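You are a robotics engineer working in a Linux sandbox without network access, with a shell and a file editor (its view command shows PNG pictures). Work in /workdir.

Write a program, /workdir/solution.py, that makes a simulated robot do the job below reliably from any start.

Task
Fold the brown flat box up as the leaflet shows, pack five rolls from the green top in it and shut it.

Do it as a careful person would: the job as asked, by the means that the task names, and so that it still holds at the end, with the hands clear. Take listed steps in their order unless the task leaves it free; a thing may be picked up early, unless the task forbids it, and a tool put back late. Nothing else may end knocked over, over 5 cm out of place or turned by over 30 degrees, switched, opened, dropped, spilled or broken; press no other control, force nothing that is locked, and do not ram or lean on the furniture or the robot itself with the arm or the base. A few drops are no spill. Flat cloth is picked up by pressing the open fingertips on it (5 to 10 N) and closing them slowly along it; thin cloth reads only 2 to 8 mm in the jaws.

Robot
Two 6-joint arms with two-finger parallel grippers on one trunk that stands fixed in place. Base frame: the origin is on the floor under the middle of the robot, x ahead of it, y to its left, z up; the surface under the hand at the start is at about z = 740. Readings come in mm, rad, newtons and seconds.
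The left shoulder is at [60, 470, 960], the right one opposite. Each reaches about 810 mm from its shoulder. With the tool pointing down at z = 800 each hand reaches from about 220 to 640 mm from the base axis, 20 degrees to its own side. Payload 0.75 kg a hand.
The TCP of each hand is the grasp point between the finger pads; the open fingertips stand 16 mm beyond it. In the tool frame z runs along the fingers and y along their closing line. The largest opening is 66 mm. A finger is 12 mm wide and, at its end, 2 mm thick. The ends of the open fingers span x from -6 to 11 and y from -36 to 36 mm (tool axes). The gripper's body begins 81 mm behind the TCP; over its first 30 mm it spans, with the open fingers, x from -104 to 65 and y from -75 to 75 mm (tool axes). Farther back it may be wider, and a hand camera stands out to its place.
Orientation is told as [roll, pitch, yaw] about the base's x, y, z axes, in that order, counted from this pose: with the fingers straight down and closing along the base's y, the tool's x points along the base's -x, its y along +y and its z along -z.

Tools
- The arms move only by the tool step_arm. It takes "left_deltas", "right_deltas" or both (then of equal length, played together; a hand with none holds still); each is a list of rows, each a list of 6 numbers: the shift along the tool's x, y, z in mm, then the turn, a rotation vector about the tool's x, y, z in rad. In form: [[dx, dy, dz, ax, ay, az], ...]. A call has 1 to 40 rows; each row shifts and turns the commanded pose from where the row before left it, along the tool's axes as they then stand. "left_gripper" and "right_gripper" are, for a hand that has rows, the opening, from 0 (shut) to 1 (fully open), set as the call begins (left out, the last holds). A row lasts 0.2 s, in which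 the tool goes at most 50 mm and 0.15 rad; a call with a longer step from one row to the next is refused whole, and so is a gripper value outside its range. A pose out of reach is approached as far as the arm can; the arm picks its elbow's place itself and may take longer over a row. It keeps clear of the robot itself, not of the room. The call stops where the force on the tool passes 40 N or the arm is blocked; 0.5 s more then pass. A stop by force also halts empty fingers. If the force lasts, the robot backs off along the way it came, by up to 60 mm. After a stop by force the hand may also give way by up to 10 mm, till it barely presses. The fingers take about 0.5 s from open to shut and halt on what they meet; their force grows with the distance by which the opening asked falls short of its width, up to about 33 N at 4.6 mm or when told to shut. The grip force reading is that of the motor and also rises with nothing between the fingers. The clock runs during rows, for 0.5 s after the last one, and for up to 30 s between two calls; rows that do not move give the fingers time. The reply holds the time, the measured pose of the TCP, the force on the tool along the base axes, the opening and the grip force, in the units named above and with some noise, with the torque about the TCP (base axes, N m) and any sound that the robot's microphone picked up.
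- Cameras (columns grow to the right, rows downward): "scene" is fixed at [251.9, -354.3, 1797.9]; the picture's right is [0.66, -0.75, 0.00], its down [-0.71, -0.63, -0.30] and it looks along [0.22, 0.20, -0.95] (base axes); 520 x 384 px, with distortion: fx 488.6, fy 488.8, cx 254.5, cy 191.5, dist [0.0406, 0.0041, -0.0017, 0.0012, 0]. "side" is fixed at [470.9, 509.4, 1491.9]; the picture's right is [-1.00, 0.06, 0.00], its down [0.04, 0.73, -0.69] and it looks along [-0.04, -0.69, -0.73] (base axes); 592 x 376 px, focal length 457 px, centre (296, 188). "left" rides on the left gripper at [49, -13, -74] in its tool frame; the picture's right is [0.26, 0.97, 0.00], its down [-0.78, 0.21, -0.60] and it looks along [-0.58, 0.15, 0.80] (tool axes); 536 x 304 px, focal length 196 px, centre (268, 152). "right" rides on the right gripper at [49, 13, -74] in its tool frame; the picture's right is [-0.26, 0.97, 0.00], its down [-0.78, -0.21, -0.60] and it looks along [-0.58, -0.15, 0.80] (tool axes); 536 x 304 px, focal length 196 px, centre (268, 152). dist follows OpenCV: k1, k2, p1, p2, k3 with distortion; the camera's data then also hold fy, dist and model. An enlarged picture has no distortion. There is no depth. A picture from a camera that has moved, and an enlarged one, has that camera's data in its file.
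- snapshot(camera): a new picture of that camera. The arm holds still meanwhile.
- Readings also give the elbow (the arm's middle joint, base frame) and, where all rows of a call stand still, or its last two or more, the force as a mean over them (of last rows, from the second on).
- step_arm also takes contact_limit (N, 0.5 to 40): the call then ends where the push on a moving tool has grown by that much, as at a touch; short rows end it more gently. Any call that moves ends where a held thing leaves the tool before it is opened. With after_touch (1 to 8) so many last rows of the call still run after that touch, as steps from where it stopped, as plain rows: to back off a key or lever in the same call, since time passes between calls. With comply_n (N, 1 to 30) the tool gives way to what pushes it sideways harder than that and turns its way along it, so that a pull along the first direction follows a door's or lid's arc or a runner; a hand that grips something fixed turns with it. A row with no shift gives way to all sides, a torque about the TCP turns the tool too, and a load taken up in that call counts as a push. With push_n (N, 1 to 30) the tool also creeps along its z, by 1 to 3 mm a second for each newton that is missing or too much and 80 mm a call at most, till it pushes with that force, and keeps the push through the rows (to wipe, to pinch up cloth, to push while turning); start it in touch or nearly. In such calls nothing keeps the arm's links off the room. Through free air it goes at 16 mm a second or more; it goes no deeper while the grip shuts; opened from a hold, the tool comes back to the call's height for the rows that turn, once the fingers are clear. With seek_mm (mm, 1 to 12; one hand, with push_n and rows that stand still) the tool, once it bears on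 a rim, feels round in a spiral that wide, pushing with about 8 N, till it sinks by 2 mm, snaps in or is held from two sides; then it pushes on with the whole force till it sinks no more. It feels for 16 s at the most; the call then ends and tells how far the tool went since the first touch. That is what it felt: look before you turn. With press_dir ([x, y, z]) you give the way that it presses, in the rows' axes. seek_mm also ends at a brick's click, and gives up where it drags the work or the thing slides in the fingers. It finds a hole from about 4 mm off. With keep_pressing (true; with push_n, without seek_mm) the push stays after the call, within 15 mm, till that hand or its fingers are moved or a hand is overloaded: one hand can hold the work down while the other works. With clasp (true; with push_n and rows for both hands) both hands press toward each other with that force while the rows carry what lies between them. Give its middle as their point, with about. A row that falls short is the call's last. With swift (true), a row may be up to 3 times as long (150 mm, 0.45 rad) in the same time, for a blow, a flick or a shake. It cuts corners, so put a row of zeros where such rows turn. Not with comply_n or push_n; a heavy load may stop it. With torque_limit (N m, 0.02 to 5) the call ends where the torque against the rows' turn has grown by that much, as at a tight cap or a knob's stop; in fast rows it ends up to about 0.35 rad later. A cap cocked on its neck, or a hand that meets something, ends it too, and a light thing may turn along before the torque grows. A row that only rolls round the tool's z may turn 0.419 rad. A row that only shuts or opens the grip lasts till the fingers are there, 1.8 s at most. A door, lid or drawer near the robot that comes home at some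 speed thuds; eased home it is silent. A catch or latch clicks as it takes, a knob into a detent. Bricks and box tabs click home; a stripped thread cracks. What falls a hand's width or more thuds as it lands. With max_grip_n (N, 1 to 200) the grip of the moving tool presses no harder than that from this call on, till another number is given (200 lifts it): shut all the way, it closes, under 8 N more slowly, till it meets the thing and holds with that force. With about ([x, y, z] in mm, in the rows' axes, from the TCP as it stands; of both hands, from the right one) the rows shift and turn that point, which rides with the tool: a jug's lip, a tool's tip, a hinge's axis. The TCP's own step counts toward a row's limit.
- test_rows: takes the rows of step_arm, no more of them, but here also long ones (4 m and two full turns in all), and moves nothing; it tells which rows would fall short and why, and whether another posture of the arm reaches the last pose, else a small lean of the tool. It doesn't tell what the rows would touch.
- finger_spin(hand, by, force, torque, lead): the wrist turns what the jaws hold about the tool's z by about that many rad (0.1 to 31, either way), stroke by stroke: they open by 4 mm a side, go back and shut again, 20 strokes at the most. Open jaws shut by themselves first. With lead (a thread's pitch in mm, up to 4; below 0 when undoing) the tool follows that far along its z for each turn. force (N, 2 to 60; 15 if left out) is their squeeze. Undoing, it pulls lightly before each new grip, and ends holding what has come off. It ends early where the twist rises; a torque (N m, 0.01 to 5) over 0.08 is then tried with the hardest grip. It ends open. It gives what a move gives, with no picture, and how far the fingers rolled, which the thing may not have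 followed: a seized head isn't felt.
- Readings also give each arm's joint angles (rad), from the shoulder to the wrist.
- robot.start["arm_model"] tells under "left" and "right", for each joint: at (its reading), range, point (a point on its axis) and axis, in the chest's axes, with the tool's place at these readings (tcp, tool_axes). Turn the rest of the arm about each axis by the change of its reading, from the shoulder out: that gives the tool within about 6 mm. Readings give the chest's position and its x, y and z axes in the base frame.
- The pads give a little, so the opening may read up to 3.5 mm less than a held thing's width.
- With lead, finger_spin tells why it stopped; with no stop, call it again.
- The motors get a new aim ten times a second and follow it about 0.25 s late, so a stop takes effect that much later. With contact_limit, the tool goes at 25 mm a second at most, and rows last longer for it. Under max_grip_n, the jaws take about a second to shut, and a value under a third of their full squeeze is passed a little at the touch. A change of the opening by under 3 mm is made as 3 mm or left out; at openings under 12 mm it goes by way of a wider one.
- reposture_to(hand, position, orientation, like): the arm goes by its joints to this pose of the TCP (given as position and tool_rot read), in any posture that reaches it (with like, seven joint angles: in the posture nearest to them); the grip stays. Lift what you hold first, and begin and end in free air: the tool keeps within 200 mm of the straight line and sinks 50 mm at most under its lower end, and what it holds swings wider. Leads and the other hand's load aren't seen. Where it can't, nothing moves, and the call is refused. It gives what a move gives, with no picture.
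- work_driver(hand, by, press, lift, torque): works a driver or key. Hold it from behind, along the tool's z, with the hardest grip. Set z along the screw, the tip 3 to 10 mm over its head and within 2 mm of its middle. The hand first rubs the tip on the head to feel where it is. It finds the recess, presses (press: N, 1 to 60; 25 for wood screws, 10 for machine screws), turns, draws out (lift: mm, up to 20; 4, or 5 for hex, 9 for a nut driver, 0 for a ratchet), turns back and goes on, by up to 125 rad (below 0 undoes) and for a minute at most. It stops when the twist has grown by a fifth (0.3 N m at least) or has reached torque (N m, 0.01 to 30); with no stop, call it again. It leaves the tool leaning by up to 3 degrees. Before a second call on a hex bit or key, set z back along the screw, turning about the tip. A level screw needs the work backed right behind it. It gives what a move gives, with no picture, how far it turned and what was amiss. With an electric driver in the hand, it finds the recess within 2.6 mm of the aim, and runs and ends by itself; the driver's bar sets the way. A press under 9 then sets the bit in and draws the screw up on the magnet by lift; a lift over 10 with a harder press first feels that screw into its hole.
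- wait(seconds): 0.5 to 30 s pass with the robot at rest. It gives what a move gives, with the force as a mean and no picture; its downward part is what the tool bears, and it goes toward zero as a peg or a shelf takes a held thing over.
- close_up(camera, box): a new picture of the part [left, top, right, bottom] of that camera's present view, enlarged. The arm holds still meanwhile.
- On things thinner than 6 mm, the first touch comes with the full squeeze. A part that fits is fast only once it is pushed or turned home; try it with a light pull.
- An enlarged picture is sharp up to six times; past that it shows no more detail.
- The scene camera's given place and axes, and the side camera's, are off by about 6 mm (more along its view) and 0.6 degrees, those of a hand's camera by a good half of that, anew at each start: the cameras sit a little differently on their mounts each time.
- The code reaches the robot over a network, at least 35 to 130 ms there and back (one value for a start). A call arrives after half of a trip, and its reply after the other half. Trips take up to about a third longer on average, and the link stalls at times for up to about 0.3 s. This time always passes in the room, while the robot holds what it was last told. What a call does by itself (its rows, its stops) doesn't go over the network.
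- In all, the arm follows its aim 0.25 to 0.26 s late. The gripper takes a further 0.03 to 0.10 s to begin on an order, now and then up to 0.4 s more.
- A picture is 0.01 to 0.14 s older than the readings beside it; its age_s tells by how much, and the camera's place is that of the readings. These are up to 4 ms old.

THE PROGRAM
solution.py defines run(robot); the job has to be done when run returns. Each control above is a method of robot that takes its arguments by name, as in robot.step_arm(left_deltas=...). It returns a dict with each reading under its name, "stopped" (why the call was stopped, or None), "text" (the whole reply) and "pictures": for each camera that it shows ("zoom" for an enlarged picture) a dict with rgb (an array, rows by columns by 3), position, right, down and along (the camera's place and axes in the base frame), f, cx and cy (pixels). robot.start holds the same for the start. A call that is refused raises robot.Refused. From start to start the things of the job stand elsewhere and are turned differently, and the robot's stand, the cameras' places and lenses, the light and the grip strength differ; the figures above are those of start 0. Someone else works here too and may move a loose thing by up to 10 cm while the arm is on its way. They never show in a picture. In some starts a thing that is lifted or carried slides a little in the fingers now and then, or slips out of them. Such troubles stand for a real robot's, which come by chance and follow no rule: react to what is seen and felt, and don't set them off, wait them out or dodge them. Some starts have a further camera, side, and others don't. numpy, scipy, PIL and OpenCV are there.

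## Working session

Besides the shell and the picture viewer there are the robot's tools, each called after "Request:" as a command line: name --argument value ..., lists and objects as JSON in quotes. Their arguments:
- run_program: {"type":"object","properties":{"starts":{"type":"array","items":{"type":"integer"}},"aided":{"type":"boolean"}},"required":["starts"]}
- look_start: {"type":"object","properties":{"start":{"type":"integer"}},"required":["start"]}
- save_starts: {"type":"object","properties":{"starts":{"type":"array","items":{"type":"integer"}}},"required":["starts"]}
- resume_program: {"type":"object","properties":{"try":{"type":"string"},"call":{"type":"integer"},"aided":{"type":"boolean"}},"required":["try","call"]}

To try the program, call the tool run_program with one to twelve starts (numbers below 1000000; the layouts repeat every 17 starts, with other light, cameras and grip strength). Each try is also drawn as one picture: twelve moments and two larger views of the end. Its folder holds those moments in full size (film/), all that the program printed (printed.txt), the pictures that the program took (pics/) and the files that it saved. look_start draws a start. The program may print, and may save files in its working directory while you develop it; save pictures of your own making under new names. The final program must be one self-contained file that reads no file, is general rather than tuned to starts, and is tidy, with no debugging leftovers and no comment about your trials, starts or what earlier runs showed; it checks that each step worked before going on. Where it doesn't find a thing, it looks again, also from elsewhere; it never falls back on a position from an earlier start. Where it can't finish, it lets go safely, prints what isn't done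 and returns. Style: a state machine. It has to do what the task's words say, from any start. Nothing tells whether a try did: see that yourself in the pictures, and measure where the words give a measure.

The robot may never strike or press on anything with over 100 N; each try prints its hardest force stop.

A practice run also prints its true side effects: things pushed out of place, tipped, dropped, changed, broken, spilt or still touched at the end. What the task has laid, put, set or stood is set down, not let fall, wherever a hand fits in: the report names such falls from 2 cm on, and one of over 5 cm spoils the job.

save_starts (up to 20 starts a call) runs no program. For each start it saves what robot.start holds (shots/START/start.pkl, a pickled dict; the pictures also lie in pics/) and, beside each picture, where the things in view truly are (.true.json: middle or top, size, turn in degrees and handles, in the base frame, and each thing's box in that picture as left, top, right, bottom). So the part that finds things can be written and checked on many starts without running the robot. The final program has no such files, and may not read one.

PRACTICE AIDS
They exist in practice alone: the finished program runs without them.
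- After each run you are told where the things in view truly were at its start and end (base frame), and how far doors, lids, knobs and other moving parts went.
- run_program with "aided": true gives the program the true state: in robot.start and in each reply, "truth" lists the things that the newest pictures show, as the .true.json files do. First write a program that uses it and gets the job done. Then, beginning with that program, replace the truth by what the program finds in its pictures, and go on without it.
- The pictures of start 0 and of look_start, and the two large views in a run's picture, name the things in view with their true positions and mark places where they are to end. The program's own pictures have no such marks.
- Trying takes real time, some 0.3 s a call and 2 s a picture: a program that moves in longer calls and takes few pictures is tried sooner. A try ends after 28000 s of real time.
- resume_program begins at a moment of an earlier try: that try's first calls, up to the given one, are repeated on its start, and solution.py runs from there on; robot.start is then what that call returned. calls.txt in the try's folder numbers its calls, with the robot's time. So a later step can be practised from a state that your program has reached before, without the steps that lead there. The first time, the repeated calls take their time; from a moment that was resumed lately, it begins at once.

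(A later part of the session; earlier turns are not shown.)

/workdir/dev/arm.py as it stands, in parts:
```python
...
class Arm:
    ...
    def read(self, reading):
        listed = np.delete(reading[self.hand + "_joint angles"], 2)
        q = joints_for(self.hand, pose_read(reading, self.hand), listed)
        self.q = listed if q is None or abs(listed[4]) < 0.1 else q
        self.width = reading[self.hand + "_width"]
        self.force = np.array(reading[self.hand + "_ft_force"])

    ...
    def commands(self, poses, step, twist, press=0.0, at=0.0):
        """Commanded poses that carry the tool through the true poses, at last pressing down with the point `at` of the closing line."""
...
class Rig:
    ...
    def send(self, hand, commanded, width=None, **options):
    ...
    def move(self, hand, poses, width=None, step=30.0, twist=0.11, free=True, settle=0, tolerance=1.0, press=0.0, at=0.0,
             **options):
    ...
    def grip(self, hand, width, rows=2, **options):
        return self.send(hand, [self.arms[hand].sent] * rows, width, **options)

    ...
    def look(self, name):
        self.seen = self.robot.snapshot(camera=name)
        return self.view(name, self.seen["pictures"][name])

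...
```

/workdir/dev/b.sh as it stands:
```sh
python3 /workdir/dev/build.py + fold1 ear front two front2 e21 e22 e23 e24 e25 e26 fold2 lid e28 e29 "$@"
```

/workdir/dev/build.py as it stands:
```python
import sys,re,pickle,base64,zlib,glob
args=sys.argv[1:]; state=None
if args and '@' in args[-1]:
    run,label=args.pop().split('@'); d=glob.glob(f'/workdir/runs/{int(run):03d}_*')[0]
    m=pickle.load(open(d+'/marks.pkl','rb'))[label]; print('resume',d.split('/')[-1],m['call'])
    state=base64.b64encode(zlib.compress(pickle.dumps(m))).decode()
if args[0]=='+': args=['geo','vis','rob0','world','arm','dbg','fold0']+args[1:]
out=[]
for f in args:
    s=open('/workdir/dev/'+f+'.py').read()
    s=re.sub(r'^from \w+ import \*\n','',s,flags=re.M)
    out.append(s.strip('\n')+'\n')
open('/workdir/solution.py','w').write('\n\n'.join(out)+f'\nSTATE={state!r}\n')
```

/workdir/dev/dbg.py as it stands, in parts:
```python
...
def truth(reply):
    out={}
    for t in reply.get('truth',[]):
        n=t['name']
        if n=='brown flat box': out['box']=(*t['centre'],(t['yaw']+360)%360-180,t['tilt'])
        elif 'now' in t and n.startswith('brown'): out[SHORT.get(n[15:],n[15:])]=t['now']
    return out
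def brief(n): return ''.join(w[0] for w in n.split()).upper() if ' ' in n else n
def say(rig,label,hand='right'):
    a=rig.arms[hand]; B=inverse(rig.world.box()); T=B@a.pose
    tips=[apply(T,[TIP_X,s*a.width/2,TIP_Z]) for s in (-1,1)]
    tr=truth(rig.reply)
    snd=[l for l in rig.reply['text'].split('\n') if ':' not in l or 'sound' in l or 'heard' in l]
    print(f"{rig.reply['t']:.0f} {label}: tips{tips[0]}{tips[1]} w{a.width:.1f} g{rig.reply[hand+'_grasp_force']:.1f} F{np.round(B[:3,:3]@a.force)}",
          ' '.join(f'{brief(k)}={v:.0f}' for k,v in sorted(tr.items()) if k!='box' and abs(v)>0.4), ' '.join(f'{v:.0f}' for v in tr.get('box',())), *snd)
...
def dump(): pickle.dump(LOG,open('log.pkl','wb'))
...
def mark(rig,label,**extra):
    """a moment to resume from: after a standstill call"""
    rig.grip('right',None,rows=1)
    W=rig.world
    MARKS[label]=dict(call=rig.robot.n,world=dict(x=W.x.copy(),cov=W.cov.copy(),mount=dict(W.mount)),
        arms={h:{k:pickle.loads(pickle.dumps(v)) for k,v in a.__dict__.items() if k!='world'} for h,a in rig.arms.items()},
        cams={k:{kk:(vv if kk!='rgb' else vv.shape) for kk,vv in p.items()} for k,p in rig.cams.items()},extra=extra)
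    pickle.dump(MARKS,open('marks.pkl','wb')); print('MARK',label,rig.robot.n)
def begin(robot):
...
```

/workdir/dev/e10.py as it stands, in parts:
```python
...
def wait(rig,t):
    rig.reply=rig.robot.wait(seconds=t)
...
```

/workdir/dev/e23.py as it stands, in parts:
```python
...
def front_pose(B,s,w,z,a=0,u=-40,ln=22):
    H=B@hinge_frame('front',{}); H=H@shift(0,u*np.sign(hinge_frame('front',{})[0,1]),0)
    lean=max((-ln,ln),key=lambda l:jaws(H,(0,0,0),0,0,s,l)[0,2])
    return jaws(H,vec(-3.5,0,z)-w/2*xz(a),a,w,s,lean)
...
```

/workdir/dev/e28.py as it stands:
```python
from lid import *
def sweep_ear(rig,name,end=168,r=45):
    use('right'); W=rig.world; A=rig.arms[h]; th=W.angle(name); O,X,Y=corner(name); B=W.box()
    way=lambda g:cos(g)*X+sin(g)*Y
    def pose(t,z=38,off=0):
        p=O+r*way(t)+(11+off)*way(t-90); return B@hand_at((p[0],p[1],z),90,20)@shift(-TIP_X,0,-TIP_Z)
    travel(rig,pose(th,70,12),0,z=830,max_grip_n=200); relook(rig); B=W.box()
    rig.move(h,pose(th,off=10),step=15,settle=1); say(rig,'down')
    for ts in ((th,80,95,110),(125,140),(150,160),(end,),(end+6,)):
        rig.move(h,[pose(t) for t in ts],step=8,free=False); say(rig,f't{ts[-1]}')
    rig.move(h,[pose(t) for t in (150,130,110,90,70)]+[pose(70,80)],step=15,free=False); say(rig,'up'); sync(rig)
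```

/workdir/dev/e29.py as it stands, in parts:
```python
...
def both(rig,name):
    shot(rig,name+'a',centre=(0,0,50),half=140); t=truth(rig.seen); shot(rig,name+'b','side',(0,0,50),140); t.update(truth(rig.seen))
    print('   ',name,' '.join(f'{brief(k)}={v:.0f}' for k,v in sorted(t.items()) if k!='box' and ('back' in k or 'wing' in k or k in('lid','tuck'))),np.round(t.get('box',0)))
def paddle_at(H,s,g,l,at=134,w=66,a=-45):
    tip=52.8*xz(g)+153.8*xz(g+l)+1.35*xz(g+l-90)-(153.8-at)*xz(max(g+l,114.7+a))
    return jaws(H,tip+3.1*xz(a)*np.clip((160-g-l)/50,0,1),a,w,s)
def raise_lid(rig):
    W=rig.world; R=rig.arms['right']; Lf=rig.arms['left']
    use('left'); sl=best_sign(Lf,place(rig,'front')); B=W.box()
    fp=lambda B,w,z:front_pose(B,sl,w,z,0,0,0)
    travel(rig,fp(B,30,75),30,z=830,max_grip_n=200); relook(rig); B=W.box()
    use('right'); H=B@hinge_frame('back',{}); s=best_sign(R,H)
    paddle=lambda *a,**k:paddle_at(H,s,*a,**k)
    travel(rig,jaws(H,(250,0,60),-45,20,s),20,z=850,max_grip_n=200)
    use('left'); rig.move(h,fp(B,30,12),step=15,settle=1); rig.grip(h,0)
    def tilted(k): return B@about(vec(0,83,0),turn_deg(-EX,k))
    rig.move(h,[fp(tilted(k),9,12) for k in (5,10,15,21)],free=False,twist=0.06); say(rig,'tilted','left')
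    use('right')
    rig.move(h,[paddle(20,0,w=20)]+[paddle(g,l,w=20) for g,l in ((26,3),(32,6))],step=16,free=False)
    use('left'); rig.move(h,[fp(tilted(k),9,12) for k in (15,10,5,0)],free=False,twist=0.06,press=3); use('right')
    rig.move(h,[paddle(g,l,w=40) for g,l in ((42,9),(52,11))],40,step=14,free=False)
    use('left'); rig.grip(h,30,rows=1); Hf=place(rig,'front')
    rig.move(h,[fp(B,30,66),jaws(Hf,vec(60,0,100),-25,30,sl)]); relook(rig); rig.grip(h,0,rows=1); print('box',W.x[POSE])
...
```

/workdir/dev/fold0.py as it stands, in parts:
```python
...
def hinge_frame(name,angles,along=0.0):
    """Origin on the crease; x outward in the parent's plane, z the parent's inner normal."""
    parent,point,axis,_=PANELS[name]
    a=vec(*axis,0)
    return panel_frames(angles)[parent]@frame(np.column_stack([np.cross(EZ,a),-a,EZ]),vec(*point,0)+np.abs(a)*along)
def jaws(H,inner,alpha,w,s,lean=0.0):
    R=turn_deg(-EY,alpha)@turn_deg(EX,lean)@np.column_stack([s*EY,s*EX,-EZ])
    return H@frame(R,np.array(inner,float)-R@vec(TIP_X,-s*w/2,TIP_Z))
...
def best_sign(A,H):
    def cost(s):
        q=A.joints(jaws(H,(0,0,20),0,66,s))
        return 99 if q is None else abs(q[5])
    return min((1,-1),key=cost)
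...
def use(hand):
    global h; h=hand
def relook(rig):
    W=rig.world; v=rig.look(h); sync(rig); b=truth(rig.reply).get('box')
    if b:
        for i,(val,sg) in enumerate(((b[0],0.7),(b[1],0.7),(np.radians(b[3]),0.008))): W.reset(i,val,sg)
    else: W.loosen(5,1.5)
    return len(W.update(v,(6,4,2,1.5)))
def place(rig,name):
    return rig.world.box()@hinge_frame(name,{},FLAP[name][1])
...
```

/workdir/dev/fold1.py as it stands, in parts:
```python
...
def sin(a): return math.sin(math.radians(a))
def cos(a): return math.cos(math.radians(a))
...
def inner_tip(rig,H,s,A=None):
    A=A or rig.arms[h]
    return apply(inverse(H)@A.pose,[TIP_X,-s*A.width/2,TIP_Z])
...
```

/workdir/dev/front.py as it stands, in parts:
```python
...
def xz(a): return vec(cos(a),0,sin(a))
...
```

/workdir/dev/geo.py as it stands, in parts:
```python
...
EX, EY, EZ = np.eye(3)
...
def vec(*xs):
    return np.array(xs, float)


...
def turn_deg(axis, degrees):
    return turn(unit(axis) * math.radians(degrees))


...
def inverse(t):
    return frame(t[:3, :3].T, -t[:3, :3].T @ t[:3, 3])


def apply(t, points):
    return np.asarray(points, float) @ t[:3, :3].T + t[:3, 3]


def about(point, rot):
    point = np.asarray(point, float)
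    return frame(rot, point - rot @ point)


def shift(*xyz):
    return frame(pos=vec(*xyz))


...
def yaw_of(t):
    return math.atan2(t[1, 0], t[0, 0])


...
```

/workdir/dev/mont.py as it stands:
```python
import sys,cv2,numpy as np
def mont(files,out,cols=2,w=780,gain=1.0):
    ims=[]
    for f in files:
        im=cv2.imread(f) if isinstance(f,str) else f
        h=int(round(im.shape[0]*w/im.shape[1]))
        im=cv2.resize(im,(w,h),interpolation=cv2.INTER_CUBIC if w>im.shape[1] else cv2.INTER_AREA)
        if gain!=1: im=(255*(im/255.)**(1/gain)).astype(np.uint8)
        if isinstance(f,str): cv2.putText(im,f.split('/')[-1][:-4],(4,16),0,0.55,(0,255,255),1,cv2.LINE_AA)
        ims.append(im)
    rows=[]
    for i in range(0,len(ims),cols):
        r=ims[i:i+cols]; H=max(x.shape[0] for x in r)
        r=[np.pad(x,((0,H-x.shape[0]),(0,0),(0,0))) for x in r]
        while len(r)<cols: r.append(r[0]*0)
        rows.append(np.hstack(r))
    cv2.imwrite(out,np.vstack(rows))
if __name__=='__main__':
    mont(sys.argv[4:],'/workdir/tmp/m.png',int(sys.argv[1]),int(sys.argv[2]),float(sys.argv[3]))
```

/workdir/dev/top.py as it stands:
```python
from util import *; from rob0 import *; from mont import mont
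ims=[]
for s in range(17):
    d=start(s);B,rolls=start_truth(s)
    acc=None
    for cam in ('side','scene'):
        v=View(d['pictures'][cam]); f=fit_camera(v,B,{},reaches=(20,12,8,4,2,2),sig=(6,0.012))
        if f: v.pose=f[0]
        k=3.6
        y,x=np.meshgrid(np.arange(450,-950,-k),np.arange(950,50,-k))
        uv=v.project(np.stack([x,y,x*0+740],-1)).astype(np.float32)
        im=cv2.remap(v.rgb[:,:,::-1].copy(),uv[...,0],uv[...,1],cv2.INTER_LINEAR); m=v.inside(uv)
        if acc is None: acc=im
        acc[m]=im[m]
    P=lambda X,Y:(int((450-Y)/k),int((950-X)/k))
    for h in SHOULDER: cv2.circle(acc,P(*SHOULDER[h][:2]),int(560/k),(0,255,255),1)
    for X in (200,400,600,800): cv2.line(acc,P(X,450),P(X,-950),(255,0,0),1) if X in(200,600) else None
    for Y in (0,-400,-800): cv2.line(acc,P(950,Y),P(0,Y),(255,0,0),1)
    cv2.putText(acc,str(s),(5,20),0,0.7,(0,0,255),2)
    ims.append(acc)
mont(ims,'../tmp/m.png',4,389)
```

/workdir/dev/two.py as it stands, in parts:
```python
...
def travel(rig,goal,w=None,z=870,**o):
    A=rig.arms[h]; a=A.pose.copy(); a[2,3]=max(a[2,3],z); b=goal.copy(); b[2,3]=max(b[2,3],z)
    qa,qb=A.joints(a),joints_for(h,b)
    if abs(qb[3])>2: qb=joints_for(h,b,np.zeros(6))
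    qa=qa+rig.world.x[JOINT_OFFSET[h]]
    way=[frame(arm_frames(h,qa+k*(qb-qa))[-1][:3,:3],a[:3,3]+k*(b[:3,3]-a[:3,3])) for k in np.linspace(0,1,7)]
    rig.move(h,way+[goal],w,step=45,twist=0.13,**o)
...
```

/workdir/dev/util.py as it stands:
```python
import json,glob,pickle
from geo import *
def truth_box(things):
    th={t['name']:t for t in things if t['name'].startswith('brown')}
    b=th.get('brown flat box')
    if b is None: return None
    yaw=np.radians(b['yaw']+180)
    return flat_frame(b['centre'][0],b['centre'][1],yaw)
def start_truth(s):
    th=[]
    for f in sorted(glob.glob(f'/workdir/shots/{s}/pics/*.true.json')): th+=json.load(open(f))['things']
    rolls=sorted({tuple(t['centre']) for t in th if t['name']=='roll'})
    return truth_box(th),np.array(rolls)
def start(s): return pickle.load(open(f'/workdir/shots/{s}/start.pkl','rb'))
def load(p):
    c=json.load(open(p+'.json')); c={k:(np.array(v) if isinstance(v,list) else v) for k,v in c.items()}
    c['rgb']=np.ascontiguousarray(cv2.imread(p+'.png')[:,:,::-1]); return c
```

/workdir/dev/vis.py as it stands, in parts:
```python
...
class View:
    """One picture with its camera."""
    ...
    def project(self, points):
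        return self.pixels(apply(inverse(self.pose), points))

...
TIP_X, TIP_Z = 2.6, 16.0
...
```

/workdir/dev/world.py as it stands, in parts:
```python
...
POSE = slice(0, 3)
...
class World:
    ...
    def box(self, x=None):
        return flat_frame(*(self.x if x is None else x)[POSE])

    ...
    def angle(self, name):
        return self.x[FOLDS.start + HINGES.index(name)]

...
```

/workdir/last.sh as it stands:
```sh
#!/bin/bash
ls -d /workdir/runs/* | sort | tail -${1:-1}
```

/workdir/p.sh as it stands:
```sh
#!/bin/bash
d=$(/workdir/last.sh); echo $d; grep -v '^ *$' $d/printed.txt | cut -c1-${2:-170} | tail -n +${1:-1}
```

```bash
cd /workdir/dev; python3 - <<'E'
s=open('e29.py').read()
i=s.index('def raise_lid')
s=s[:i]+'''def tipat(Hf,sl,v,z,a=-50): return jaws(Hf,vec(v-81.6,0,z-1.35)+3.1*xz(a),a,0,sl)
def raise_lid(rig):
    W=rig.world; R=rig.arms['right']; Lf=rig.arms['left']
    use('left'); sl=best_sign(Lf,place(rig,'front')); B=W.box()
    fp=lambda B,w,z:front_pose(B,sl,w,z,0,0,0)
    travel(rig,fp(B,30,75),30,z=830,max_grip_n=200); relook(rig); B=W.box()
    use('right'); H=B@hinge_frame('back',{}); s=best_sign(R,H)
    paddle=lambda *a,**k:paddle_at(H,s,*a,**k)
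    travel(rig,jaws(H,(250,0,40),-45,20,s),20,z=850,max_grip_n=200)
    use('left'); rig.move(h,fp(B,30,12),step=15,settle=1); rig.grip(h,0)
    def tilted(k): return B@about(vec(0,83,0),turn_deg(-EX,k))
    rig.move(h,[fp(tilted(k),9,12) for k in (5,10,17)],free=False,twist=0.06); say(rig,'tilted','left')
    use('right')
    rig.move(h,[paddle(14,0,w=20)]+[paddle(g,l,w=20) for g,l in ((20,2),(25,4))],step=16,free=False)
    use('left'); rig.move(h,[fp(tilted(k),9,12) for k in (12,6,0)],free=False,twist=0.06,press=3); say(rig,'level','left')
    rig.grip(h,30,rows=1); Hf=place(rig,'front')
    rig.move(h,[fp(B,30,66),tipat(Hf,sl,125,80,-35)]); relook(rig); print('box',W.x[POSE]); Hf=place(rig,'front')
    rig.move(h,[tipat(Hf,sl,100,42),tipat(Hf,sl,83,42)],0,step=12,settle=1); say(rig,'stop','left')
def lower_lid(rig):
    W=rig.world; R=rig.arms['right']; Lf=rig.arms['left']; B=W.box()
    H=B@hinge_frame('back',{}); s=best_sign(R,H); Hf=place(rig,'front'); sl=best_sign(Lf,Hf)
    paddle=lambda *a,**k:paddle_at(H,s,*a,**k)
    T=lambda l:print(l,' '.join(f'{brief(k)}={v:.0f}' for k,v in sorted(truth(rig.reply).items()) if k in ('back','lid','tuck','near wing','far wing')),np.round(truth(rig.reply).get('box',(0,))),'R',inner_tip(rig,H,s,R)[::2],H[:3,:3].T[::2]@R.force,'L',(apply(inverse(B)@Lf.pose,[TIP_X,0,TIP_Z]))[1:],rig.reply.get('heard',''))
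    use('right')
    for path in (((33,7),(42,9),(52,11)),((62,12),(72,12)),((82,12),(90,13)),((90,26),(90,36))):
        rig.move(h,[paddle(g,l,w=np.interp(g,(25,55),(20,66))) for g,l in path],66,step=14,free=False); T(f'{path[-1]}')
    both(rig,'raised')
    for path in (((43,120),(50,100)),((56,80),(61,62)),((64,52),(66,48))):
        rig.move(h,[paddle(90,l,at) for l,at in path],step=8,free=False,settle=1); T(f'{path[-1]}')
    both(rig,'low'); rig.look('left')
    mark(rig,'low')
    th=W.angle('tuck')
    def face(phi,t,r,off=0): return vec(-81.6+153.8*cos(phi),54.2+153.8*sin(phi))+r*vec(cos(phi-t),sin(phi-t))+(1.35+off)*vec(-sin(phi-t),cos(phi-t))
    use('left'); rig.move(h,[tipat(Hf,sl,115,50),tipat(Hf,sl,115,105),tipat(Hf,sl,*face(24,th,32,10))],step=15,settle=1); T('guide')
    for ts in ((th,80,95),(112,)):
        rig.move(h,[tipat(Hf,sl,*face(24,t,32)) for t in ts],step=6,free=False,settle=1); T(f't{ts[-1]:.0f}')
    both(rig,'guided')
    for phi,t,r in ((20,110,30),(16,107,28),(12,103,23)):
        rig.move('right',paddle(90,90-phi,48),step=2,free=False,settle=1,press=3,at=-s*33)
        rig.move('left',tipat(Hf,sl,*face(phi,t,r)),step=4,free=False); T(f'phi{phi}')
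    both(rig,'in')
    use('left'); rig.move(h,[tipat(Hf,sl,100,68),tipat(Hf,sl,130,100)],step=15); T('left off')
    use('right')
    for l,P in ((84,5),(89,8)):
        rig.move(h,paddle(90,l,48),step=2,free=False,press=P,at=-s*33); T(f'l{l}')
    rig.send(h,R.commands([paddle(90,86,48)],1,0.1)+R.commands([paddle(90,86,48)@shift(0,0,-70)],20,0.1)); T('off')
    rig.robot.wait(seconds=10); both(rig,'shut'); rig.grip(h,None); T('end')
'''
open('e29.py','w').write(s)
E
cat > e27.py <<'E'
from e29 import *
def run(robot):
  try:
    rig=begin(robot); W=rig.world
    raise_lid(rig)
    mark(rig,'raised')
    lower_lid(rig)
  finally:
    dump(); print(' '*2600)
E
./b.sh e27 "58@packed"
```

```text
resume 058_start2 741
```

Request:
resume_program --try "058_start2" --call 741 --aided true

```text
start 2: the program ran to its end; ended at 1158 s after 59 calls; force stops 3, the hardest at 40 N; side effects: band box lid is still touched; picture: runs/059_start2/film.png
truly, at the start (base frame, mm): brown flat box middle [435.0, -249.0, 741.0], turned 179.0 degrees; roll middle [347.0, 76.0, 750.0], turned -33.0 degrees; brown flat box inside top [435.0, -250.0, 743.0], turned 179.0 degrees; roll middle [310.0, -24.0, 750.0], turned -65.0 degrees; roll middle [440.0, -20.0, 750.0], turned 10.0 degrees; roll middle [447.0, 82.0, 750.0], turned 29.0 degrees; roll middle [556.0, 22.0, 750.0], turned 82.0 degrees; brown flat box right side middle [302.0, -246.0, 741.0], turned to 0.0 degrees (shut 90.0, open 0.0); brown flat box front wall middle [437.0, -140.0, 741.0], turned to -0.0 degrees (shut 90.0, open 0.0); brown flat box back wall middle [433.0, -357.0, 741.0], turned to -0.0 degrees (shut 90.0, open 0.0); brown flat box right front ear middle [304.0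, -139.0, 741.0], turned to -0.0 degrees (shut 90.0, open 0.0); brown flat box wall top middle [438.0, -111.0, 741.0], turned to -0.0 degrees (shut 90.0, open 0.0); brown flat box right back ear middle [300.0, -354.0, 741.0], turned to 0.0 degrees (shut 90.0, open 0.0); brown flat box inner wall middle [438.0, -81.0, 741.0], turned to -0.0 degrees (shut 90.0, open 0.0); brown flat box left side middle [568.0, -251.0, 741.0], turned to 0.0 degrees (shut 90.0, open 0.0); brown flat box left front ear middle [570.0, -144.0, 741.0], turned to -0.0 degrees (shut 90.0, open 0.0)
truly, at the end (base frame, mm): brown flat box middle [381.0, -10.0, 741.0], turned -179.0 degrees; roll middle [327.0, 31.0, 753.0], turned -69.0 degrees; roll middle [433.0, 37.0, 753.0], turned -12.0 degrees; roll middle [430.0, -29.0, 753.0], turned -89.0 degrees; roll middle [328.0, -34.0, 753.0], turned -27.0 degrees; roll middle [556.0, 22.0, 750.0], turned 82.0 degrees; brown flat box lid middle [381.0, -30.0, 832.0], turned to 66.2 degrees (shut 90.0, open 0.0); brown flat box back wall middle [383.0, -94.0, 768.0], turned to 84.2 degrees (shut 90.0, open 0.0); brown flat box left back ear middle [460.0, -87.0, 768.0], turned to 89.2 degrees (shut 90.0, open 0.0); brown flat box left lid wing middle [484.0, -15.0, 816.0], turned to 87.2 degrees (shut 90.0, open 0.0); brown flat box right back ear middle [305.0, -90.0, 768.0], turned to 89.2 degrees (shut 90.0, open 0.0); brown flat box right lid wing middle [280.0, -20.0, 816.0], turned to 91.6 degrees (shut 90.0, open 0.0); brown flat box lid flap middle [380.0, 57.0, 864.0], turned to 44.4 degrees (shut 90.0, open 0.0); brown flat box wall top middle [379.0, 68.0, 795.0], turned to 82.9 degrees (shut 90.0, open 0.0); brown flat box left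 side middle [488.0, -8.0, 768.0], turned to 89.1 degrees (shut 90.0, open 0.0); brown flat box front wall middle [379.0, 72.0, 768.0], turned to 89.5 degrees (shut 90.0, open 0.0)
truly, parts that move: brown flat box right side turns from 90 (shut) to 0 (open) degrees: 0 at the start, 0 to 88.8 on the way, 88.8 at the end; brown flat box front wall turns from 90 (shut) to 0 (open) degrees: -0 at the start, -0 to 90.5 on the way, 89.5 at the end; brown flat box back wall turns from 90 (shut) to 0 (open) degrees: -0 at the start, -0.2 to 90.6 on the way, 84.2 at the end; brown flat box right front ear turns from 90 (shut) to 0 (open) degrees: -0 at the start, -0 to 90.1 on the way, 89.8 at the end; brown flat box wall top turns from 90 (shut) to 0 (open) degrees: -0 at the start, -0 to 83.1 on the way, 82.9 at the end; brown flat box right back ear turns from 90 (shut) to 0 (open) degrees: 0 at the start, 0 to 93.1 on the way, 89.2 at the end; brown flat box inner wall turns from 90 (shut) to 0 (open) degrees: -0 at the start, -0 to 98.1 on the way, 96.4 at the end; brown flat box left side turns from 90 (shut) to 0 (open) degrees: 0 at the start, 0 to 89.1 on the way, 89.1 at the end
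```

```bash
cd /workdir; ./p.sh 1 220; cd $(./last.sh); python3 /workdir/dev/mont.py 5 320 1.3 {raised,low,guided,in,shut}a.png {raised,low,guided,in,shut}b.png
```

```text
/workdir/runs/059_start2
1078 tilted: tips[-3.  78.2 13.6][-2.9 86.2 11.2] w8.4 g32.8 F[10. -9. -6.] FBE=88 FS=89 front=90 inner=98 lid=-0 NFE=90 NS=89 rim=82 tuck=63 382 46 764 0 16
1082 level: tips[-0.8 73.9 12. ][-0.9 82.3 12. ] w8.4 g32.8 F[-8. 12.  3.] FS=89 FW=87 front=90 inner=97 lid=12 NFE=90 NS=89 rim=83 tuck=62 385 42 742 0 0
box [386.1  51.8   0. ]
1088 stop: tips[ 1.4 83.1 40.1][ 1.4 83.1 40.1] w0.0 g24.0 F[ 9. -2. -6.] FS=89 FW=87 front=90 inner=97 lid=9 NFE=90 NW=94 rim=82 tuck=62 386 48 747 0 4
MARK raised 756
(52, 11) FW=87 lid=23 NW=94 tuck=62 [386.  51. 742.   0.   0.] R [ 98.4 158.3] [ 2.5 -7.1] L [83.5 39.7] 
(72, 12) FW=87 lid=22 NW=94 tuck=62 [386.  51. 741.   0.   0.] R [ 34.8 179.7] [8.6 1.2] L [83.4 39.8] 
(90, 13) back=84 FW=87 lid=20 NW=94 tuck=62 [386.  51. 741.   0.   0.] R [-25.2 179.1] [10.2  1.3] L [83.3 39.8] 
(90, 36) back=90 FW=87 lid=36 NW=94 tuck=62 [386.  51. 742.   0.   0.] R [-75.2 156.5] [11.7  2.1] L [83.3 39.9] 
    raised back=90 FW=87 lid=36 NW=94 tuck=62 [386.  51. 742.   0.   0.]
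(50, 100) back=90 FW=87 lid=59 tuck=62 [386.  51. 741.   0.   0.] R [-74.2 117.5] [-0.6  8.2] L [83.  40.2] 
(61, 62) back=87 lid=84 tuck=49 [386.  50. 747.   0.   4.] R [-61.8 106.4] [-8.3 28.8] L [83.6 40.1] 
(66, 48) back=87 lid=88 tuck=40 [387.  49. 752.   0.   7.] R [-56.9 104.7] [-18.3  30.8] L [84.5 40. ] 
    low back=87 FBE=89 lid=88 NBE=89 tuck=40 [387.  49. 752.   0.   7.]
MARK low 772
guide back=87 FW=88 lid=89 tuck=32 [387.  46. 750.   1.   6.] R [-55.4 103.5] [-17.2  32.8] L [ 90.9 104.8] 
t95 back=87 FW=88 lid=89 tuck=31 [388.  38. 741.   1.   0.] R [-53.7 102. ] [-12.2  31.8] L [71. 84.] 
t112 back=87 FW=88 lid=89 tuck=28 [388.  38. 741.   1.   0.] R [-52.8 101.7] [-11.3  33.7] L [61.7 82.1] 
    guided back=87 FBE=89 FW=88 lid=89 NBE=89 tuck=28 [388.  38. 741.   1.   0.]
STOPPED stopped in row 1 (right hand): the force on the tool passed its limit at 40 N (the readings are from after the stop); the commanded pose is now the measured one
phi20 back=91 lid=86 tuck=35 [389.  38. 741.   0.   0.] R [-59.2 105.9] [1.2 2.8] L [66.4 66.2] 
phi16 back=89 lid=89 tuck=22 [390.  38. 741.   1.   0.] R [-55.7 101.5] [-2.9 38.9] L [68.6 58.9] 
STOPPED stopped in row 1 (right hand): the force on the tool passed its limit at 40 N (the readings are from after the stop); the commanded pose is now the measured one
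phi12 back=90 lid=87 tuck=31 [391.  40. 741.   0.   0.] R [-60.  105.1] [0.7 2. ] L [68.4 60.3] 
    in back=90 FBE=92 lid=86 NBE=92 tuck=31 [391.  40. 741.   0.   0.]
left off back=90 FW=88 lid=86 tuck=34 [391.  40. 741.   0.   0.] R [-59.9 105.5] [0.3 2.3] L [127.7  96.4] 
l84 back=90 FW=88 lid=87 tuck=25 [391.  40. 741.   0.   0.] R [-58.2 101.5] [ 0.1 36.3] L [128.5  96.8] 
STOPPED stopped in row 3 (right hand): the force on the tool passed its limit at 40 N (the readings are from after the stop); the commanded pose is now the measured one
l89 back=90 FW=88 lid=87 tuck=29 [391.  40. 741.   0.   0.] R [-60.3 105.3] [1.  4.6] L [128.6  96.9] 
off back=85 FW=87 lid=69 NW=92 tuck=44 [381. -10. 741.   1.   0.] R [  2.  109.2] [-7.8 -4.6] L [128.7  97. ] 
    shut back=84 FBE=89 FW=87 lid=66 NBE=89 NW=92 tuck=44 [381. -10. 741.   1.   0.]
end back=84 FW=87 lid=66 NW=92 tuck=44 [381. -10. 741.   1.   0.] R [  4.1 109.9] [-3.5 -3.5] L [128.8  97. ] 
```

```bash
cd /workdir/dev; python3 - <<'E'
s=open('e29.py').read()
s=s.replace(",((90,26),(90,36))):","):")
s=s.replace("for path in (((43,120),(50,100)),((56,80),(61,62)),((64,52),(66,48))):","for path in (((22,122),(29,100),(35,76)),((40,58),(46,53)),((54,47),(60,49)),((66,48),)):")
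open('e29.py','w').write(s)
E
sed -i '/raise_lid(rig)/d; /raised/d' e27.py; ./b.sh e27 "59@raised"
```

```text
resume 059_start2 756
```

Request:
resume_program --try "059_start2" --call 756 --aided true

```text
start 2: the program ran to its end; ended at 1140 s after 44 calls; force stops 0; side effects: none; picture: runs/060_start2/film.png
truly, at the start (base frame, mm): brown flat box middle [435.0, -249.0, 741.0], turned 179.0 degrees; roll middle [347.0, 76.0, 750.0], turned -33.0 degrees; brown flat box inside top [435.0, -250.0, 743.0], turned 179.0 degrees; roll middle [310.0, -24.0, 750.0], turned -65.0 degrees; roll middle [440.0, -20.0, 750.0], turned 10.0 degrees; roll middle [447.0, 82.0, 750.0], turned 29.0 degrees; roll middle [556.0, 22.0, 750.0], turned 82.0 degrees; brown flat box right side middle [302.0, -246.0, 741.0], turned to 0.0 degrees (shut 90.0, open 0.0); brown flat box front wall middle [437.0, -140.0, 741.0], turned to -0.0 degrees (shut 90.0, open 0.0); brown flat box back wall middle [433.0, -357.0, 741.0], turned to -0.0 degrees (shut 90.0, open 0.0); brown flat box right front ear middle [304.0, -139.0, 741.0], turned to -0.0 degrees (shut 90.0, open 0.0); brown flat box wall top middle [438.0, -111.0, 741.0], turned to -0.0 degrees (shut 90.0, open 0.0); brown flat box right back ear middle [300.0, -354.0, 741.0], turned to 0.0 degrees (shut 90.0, open 0.0); brown flat box inner wall middle [438.0, -81.0, 741.0], turned to -0.0 degrees (shut 90.0, open 0.0); brown flat box left side middle [568.0, -251.0, 741.0], turned to 0.0 degrees (shut 90.0, open 0.0); brown flat box left front ear middle [570.0, -144.0, 741.0], turned to -0.0 degrees (shut 90.0, open 0.0)
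truly, at the end (base frame, mm): brown flat box middle [384.0, 54.0, 741.0], turned -180.0 degrees; roll middle [331.0, 91.0, 753.0], turned -70.0 degrees; brown flat box inside top [384.0, 52.0, 743.0], turned -180.0 degrees; roll middle [437.0, 99.0, 753.0], turned -14.0 degrees; roll middle [433.0, 32.0, 753.0], turned -91.0 degrees; roll middle [330.0, 29.0, 753.0], turned -29.0 degrees; roll middle [556.0, 22.0, 750.0], turned 82.0 degrees; brown flat box back wall middle [384.0, -29.0, 768.0], turned to 87.8 degrees (shut 90.0, open 0.0); brown flat box wall top middle [384.0, 133.0, 795.0], turned to 82.1 degrees (shut 90.0, open 0.0); brown flat box lid flap middle [384.0, 124.0, 786.0], turned to 91.5 degrees (shut 90.0, open 0.0); brown flat box front wall middle [384.0, 136.0, 768.0], turned to 89.5 degrees (shut 90.0, open 0.0); brown flat box inner wall middle [384.0, 129.0, 769.0], turned to 97.1 degrees (shut 90.0, open 0.0); brown flat box left back ear middle [462.0, -24.0, 769.0], turned to 89.5 degrees (shut 90.0, open 0.0); brown flat box right back ear middle [307.0, -24.0, 769.0], turned to 89.5 degrees (shut 90.0, open 0.0); brown flat box lid middle [384.0, 47.0, 801.0], turned to 87.1 degrees (shut 90.0, open 0.0); brown flat box left lid wing middle [487.0, 52.0, 781.0], turned to 87.7 degrees (shut 90.0, open 0.0)
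truly, parts that move: brown flat box right side turns from 90 (shut) to 0 (open) degrees: 0 at the start, 0 to 88.8 on the way, 88.8 at the end; brown flat box front wall turns from 90 (shut) to 0 (open) degrees: -0 at the start, -0 to 89.8 on the way, 89.5 at the end; brown flat box back wall turns from 90 (shut) to 0 (open) degrees: -0 at the start, -0 to 90.5 on the way, 87.8 at the end; brown flat box right front ear turns from 90 (shut) to 0 (open) degrees: -0 at the start, -0 to 89.6 on the way, 89.6 at the end; brown flat box wall top turns from 90 (shut) to 0 (open) degrees: -0 at the start, -0 to 83.1 on the way, 82.1 at the end; brown flat box right back ear turns from 90 (shut) to 0 (open) degrees: 0 at the start, 0 to 91 on the way, 89.5 at the end; brown flat box inner wall turns from 90 (shut) to 0 (open) degrees: -0 at the start, -0 to 98.1 on the way, 97.1 at the end; brown flat box left side turns from 90 (shut) to 0 (open) degrees: 0 at the start, 0 to 88.8 on the way, 88.8 at the end
```

```bash
cd /workdir; ./p.sh 1 220; cd $(./last.sh); python3 /workdir/dev/mont.py 5 320 1.3 {raised,low,guided,in,shut}a.png {raised,low,guided,in,shut}b.png
```

```text
/workdir/runs/060_start2
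(52, 11) FW=87 lid=23 NW=94 tuck=62 [386.  51. 742.   0.   0.] R [ 98.2 158.3] [ 3.  -6.3] L [83.4 39.9] 
(72, 12) FW=87 lid=22 NW=94 tuck=62 [386.  51. 741.   0.   0.] R [ 34.8 179.6] [9.1 0.7] L [83.3 39.7] 
(90, 13) back=84 FW=87 lid=20 NW=94 tuck=62 [386.  51. 741.   0.   0.] R [-25.5 179.2] [10.3  0.7] L [83.3 39.8] 
    raised back=84 FW=87 lid=20 NW=94 tuck=62 [386.  51. 741.   0.   0.]
(35, 76) back=90 FW=87 lid=33 NW=94 [386.  51. 742.   0.   0.] R [-37.9 112.3] [8.8 3.5] L [83.  40.6] 
(46, 53) back=90 FW=87 lid=44 tuck=62 [386.  51. 741.   0.   0.] R [-37.9  92.3] [-0.7  4.8] L [82.9 40.9] 
(60, 49) back=90 FW=87 lid=59 tuck=62 [386.  51. 741.   0.   0.] R [-42.5  79.4] [-2.   5.4] L [82.9 40.6] 
(66, 48) back=90 FW=87 lid=64 tuck=62 [386.  51. 741.   0.   0.] R [-44.2  75.4] [0.7 5.3] L [82.9 40.8] 
    low back=90 FBE=90 FW=87 lid=64 NBE=90 tuck=62 [386.  51. 741.   0.   0.]
MARK low 773
guide back=90 FW=87 lid=65 tuck=62 [385.  51. 741.   0.   0.] R [-43.7  74.4] [1.3 4.6] L [ 91.3 103.4] 
t95 back=90 FW=87 lid=67 tuck=92 [385.  51. 741.   0.   0.] R [-43.3  73.5] [1.4 4.9] L [71.7 83.4] 
t112 back=89 FW=87 lid=68 tuck=105 [385.  51. 741.   0.   0.] R [-43.1  73. ] [1.4 5.5] L [63.2 82.9] 
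    guided back=89 FBE=90 FW=87 lid=68 NBE=90 tuck=105 [385.  51. 741.   0.   0.]
phi20 back=86 FW=87 lid=75 tuck=98 [386.  52. 741.   0.   0.] R [-45.1  71.2] [-5.8 -6.4] L [66.6 73.7] 
phi16 back=86 FW=87 lid=79 tuck=93 [385.  51. 741.   0.   0.] R [-45.2  67.7] [-2.7 -6.4] L [69.7 66.4] 
phi12 back=87 FW=88 lid=82 tuck=93 [384.  53. 741.   0.   0.] R [-47.1  64.1] [-3.6 -6.5] L [71.5 62.4] 
    in back=87 FBE=89 FW=88 lid=82 NBE=89 tuck=93 [384.  53. 741.   0.   0.]
left off back=87 FW=88 lid=82 tuck=93 [384.  54. 741.   0.   0.] R [-47.9  64.6] [-5.  -6.4] L [130.3  97. ] 
l84 back=87 FW=88 lid=88 tuck=91 [384.  54. 741.   0.   0.] R [-47.   58.2] [ 8.6 13.3] L [130.8  97.1] 
l89 back=89 FW=88 lid=86 tuck=93 [384.  54. 741.   0.   0.] R [-48.7  57.8] [ 8.3 19.5] L [130.9  97.3] 
off back=88 FW=88 lid=87 tuck=92 [384.  54. 741.   0.   0.] R [  1.5 107.6] [-8.1 -6. ] L [131.1  97.4] 
    shut back=88 FBE=90 FW=88 lid=87 NBE=90 tuck=92 [384.  54. 741.   0.   0.]
end back=88 FW=88 lid=87 tuck=92 [384.  54. 741.   0.   0.] R [  3.5 108.8] [-3.6 -5.2] L [131.5  98.8] 
```

View /workdir/tmp/m.png

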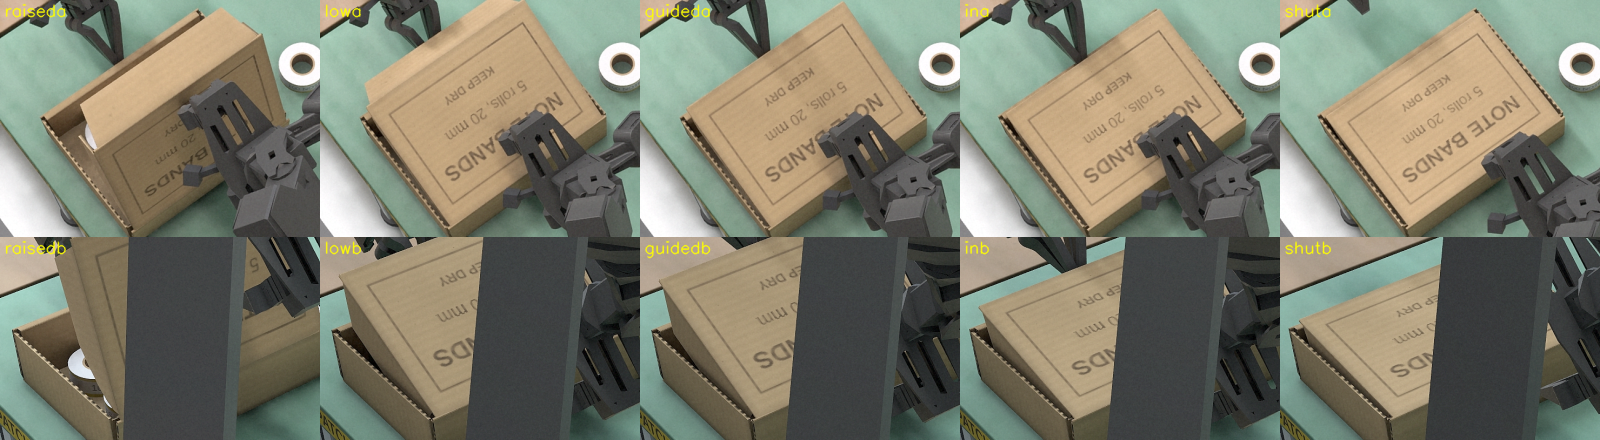

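```bash
cd /workdir/dev; sed -i 's/for X in (200,400,600,800): cv2.line(acc,P(X,450),P(X,-950),(255,0,0),1) if X in(200,600) else None/for X in (250,600): cv2.line(acc,P(X,450),P(X,-950),(255,0,0),1)/' top.py; python3 top.py; python3 - <<'E'
import sys; sys.path.insert(0,'/workdir/dev')
from util import *
for s in range(17):
    B,r=start_truth(s); d=start(s)
    print(s,np.round(B[:2,3]),round(np.degrees(yaw_of(B)+np.pi)%360-180),len(r),' '.join(f'({x:.0f},{y:.0f})' for x,y,z in r),'side' in d['pictures'],np.round(d['pictures']['scene']['position']))
E
```

```text
0 [ 449. -232.] 22 5 (327,9) (355,140) (440,27) (477,123) (566,120) True [ 252. -354. 1798.]
1 [ 531. -317.] -1 5 (351,13) (433,121) (490,-44) (556,134) (578,-17) True [ 206.  197. 2117.]
2 [ 435. -249.] -1 5 (310,-24) (347,76) (440,-20) (447,82) (556,22) True [ 148. -483. 2096.]
3 [ 439. -175.] 2 5 (385,89) (418,168) (476,84) (556,180) (625,83) True [ 320. -138. 1815.]
4 [ 448. -245.] 27 5 (291,26) (322,142) (460,256) (461,38) (487,123) True [   7. -161. 2159.]
5 [ 481. -305.] 17 5 (361,-34) (390,119) (437,-16) (506,76) (592,-81) True [ 203. -305. 1819.]
6 [ 450. -174.] -9 5 (397,75) (440,222) (495,76) (544,189) (610,74) True [ 277. -229. 1768.]
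7 [ 447. -117.] -42 5 (321,251) (328,173) (431,160) (539,266) (559,164) True [ 501.  -83. 1804.]
8 [ 388. -252.] 2 5 (309,36) (358,151) (452,35) (493,164) (541,22) True [ 397. -320. 1788.]
9 [ 457. -232.] -15 5 (289,32) (297,-58) (327,132) (394,25) (534,42) True [ 256. -247. 2153.]
10 [ 447. -235.] 24 5 (316,29) (349,172) (445,167) (456,54) (530,149) True [ 237. -534. 1788.]
11 [ 411. -333.] 26 5 (332,-74) (335,18) (450,52) (453,-73) (564,-101) True [ 701.    9. 2030.]
12 [ 404. -219.] -12 5 (298,-11) (339,84) (433,36) (454,170) (556,2) True [ 147. -465. 2076.]
13 [ 479. -197.] -13 5 (321,63) (374,164) (406,54) (503,81) (521,210) True [   7. -372. 2092.]
14 [ 433. -153.] -2 5 (313,135) (361,245) (395,122) (476,227) (551,142) True [ 162. -189. 1751.]
15 [ 447. -162.] -5 5 (272,44) (274,173) (390,80) (490,195) (491,111) True [ 506. -110. 1778.]
16 [ 516. -298.] -9 5 (366,-48) (370,103) (454,-17) (463,67) (561,12) True [  58. -480. 2107.]
```

View /workdir/tmp/m.png

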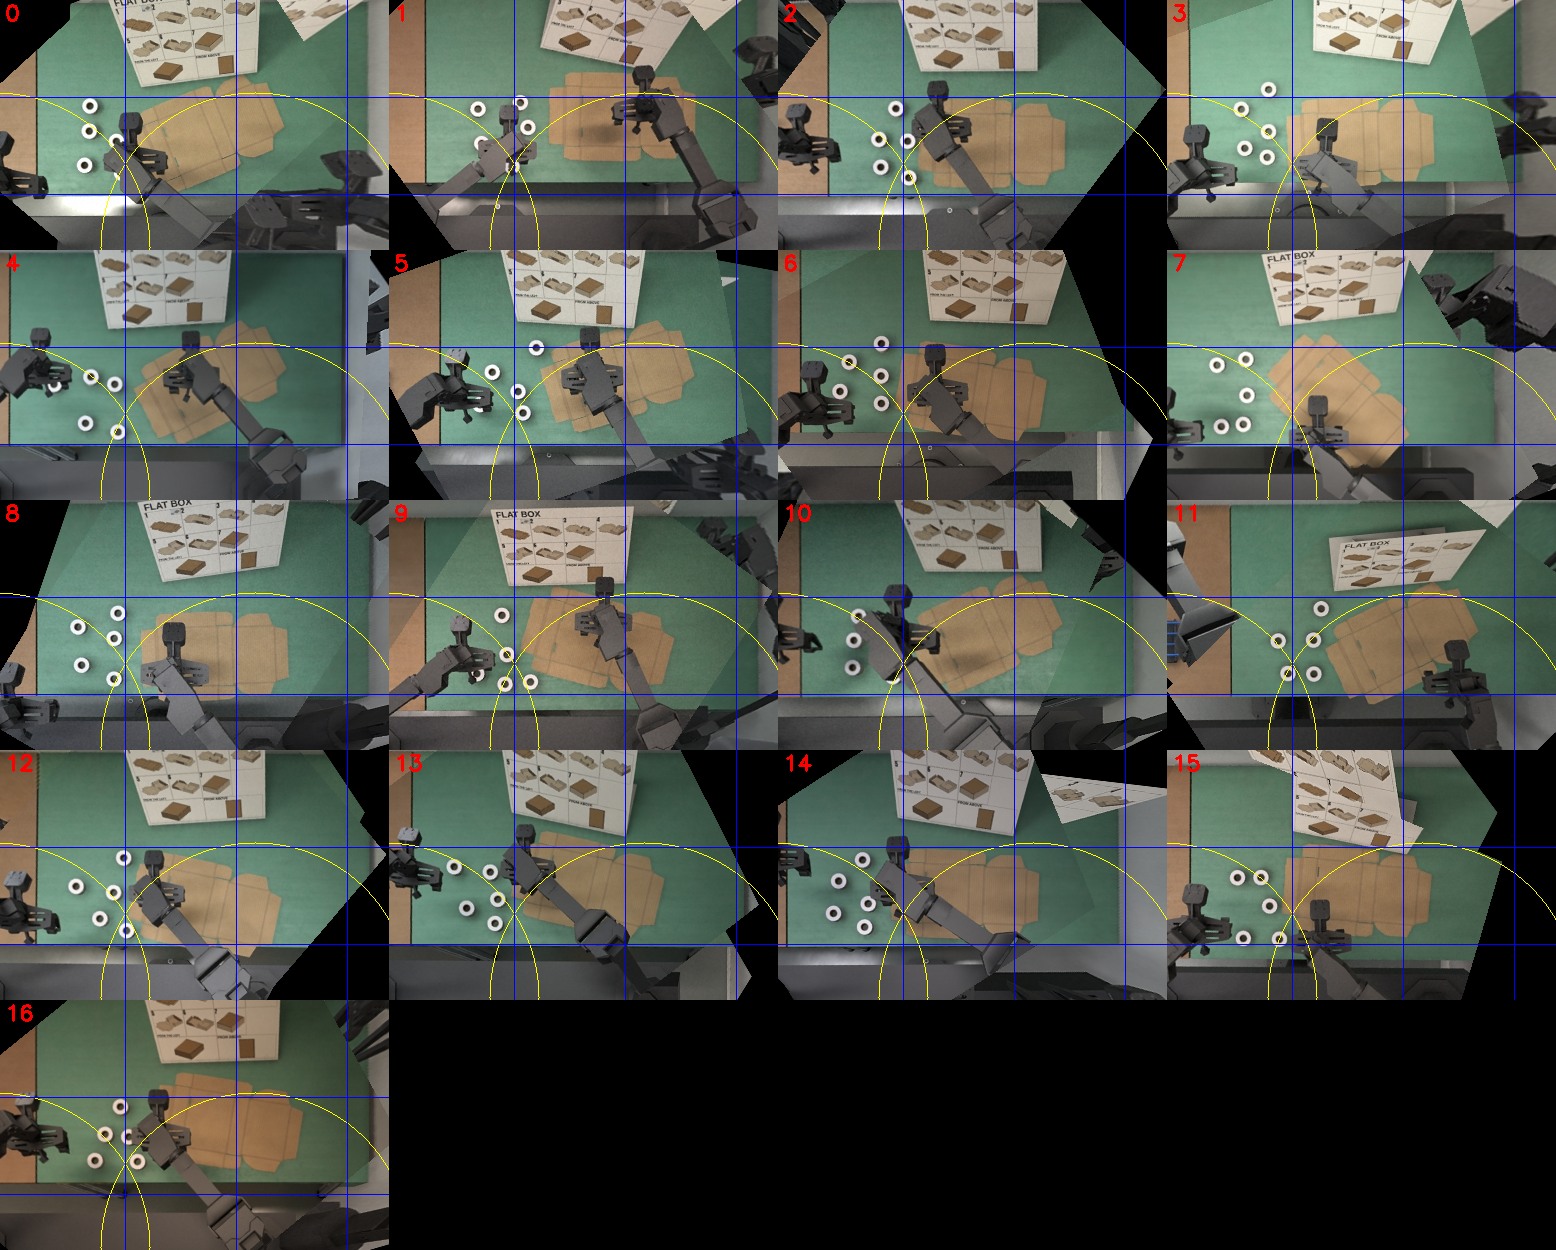

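```bash
cd /workdir/runs; grep -h STOPPED */printed.txt | cut -c1-220 | sed 's/row [0-9]*/row N/; s/at [0-9]* N/at X N/' | sort | uniq -c | sort -rn | head -8; grep -h "out of reach" */printed.txt | cut -c1-260 | sed 's/[0-9.]\+/N/g' | sort | uniq -c | sort -rn | head -6; ls 060_start2/pics | head -8; ls 060_start2/pics | wc -l; tail -3 060_start2/calls.txt | cut -c1-200; cat /workdir/start0/pics/000_left.json | cut -c1-600; python3 - <<'E'
import sys; sys.path.insert(0,'/workdir/dev')
from util import *; from vis import *; from mont import mont
ims=[]
for s in (0,9,13,16):
    d=start(s); B,r=start_truth(s)
    for cam in ('left','scene'):
        v=View(d['pictures'][cam]); 
        p=r[np.argmin(np.linalg.norm(v.project(r)-v.centre,axis=1))]
        g=np.arange(-60,60,0.5); x,y=np.meshgrid(p[0]+g,p[1]+g,indexing='ij')
        uv=v.project(np.stack([x,y,x*0+760],-1)).astype(np.float32)
        ims.append(cv2.remap(v.rgb[:,:,::-1].copy(),uv[...,0],uv[...,1],cv2.INTER_CUBIC))
mont(ims,'/workdir/tmp/m.png',8,180)
E
```

```text
     12 STOPPED stopped in row N (right hand): the force on the tool passed its limit at X N (the readings are from after the stop); the commanded pose is now the measured one
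      6 STOPPED stopped in row N (right hand): the held thing left the tool; the commanded pose is now the measured one
      5 STOPPED stopped in row N (left hand): the force on the tool passed its limit at X N (the readings are from after the stop); the commanded pose is now the measured one
      3 STOPPED stopped in row N (left hand): the held thing left the tool; the commanded pose is now the measured one
      4 RuntimeError: out of reach
      4     raise RuntimeError("out of reach")
      3 RuntimeError: right hand out of reach, approached as far as the arm can: row N (row N: the arm would meet the robot's body; short by N mm and N rad)
      3 RuntimeError: right hand out of reach, approached as far as the arm can: row N (row N: the arm can't take that pose from this posture; short by N mm and N rad)
      2 RuntimeError: right hand out of reach, approached as far as the arm can: row N (row N: joint N at its end (N is at the shoulder); short by N mm and N rad)
      1 right hand out of reach, approached as far as the arm can: row N (row N: the arm would meet the robot's body; short by N mm and N rad)
843_zoom.json
843_zoom.png
844_zoom.json
844_zoom.png
853_zoom.json
853_zoom.png
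854_zoom.json
854_zoom.png
22
798 1138.7 s close_up
799 1138.8 s close_up
800 1139.7 s step_arm
{"position": [215.9, 104.0, 1150.7], "right": [-0.2542, 0.9671, 0.0124], "down": [0.7814, 0.1979, 0.5919], "along": [0.57, 0.1601, -0.8059], "f": 196.3, "cx": 268.0, "cy": 152.0, "age_s": 0.097}
```

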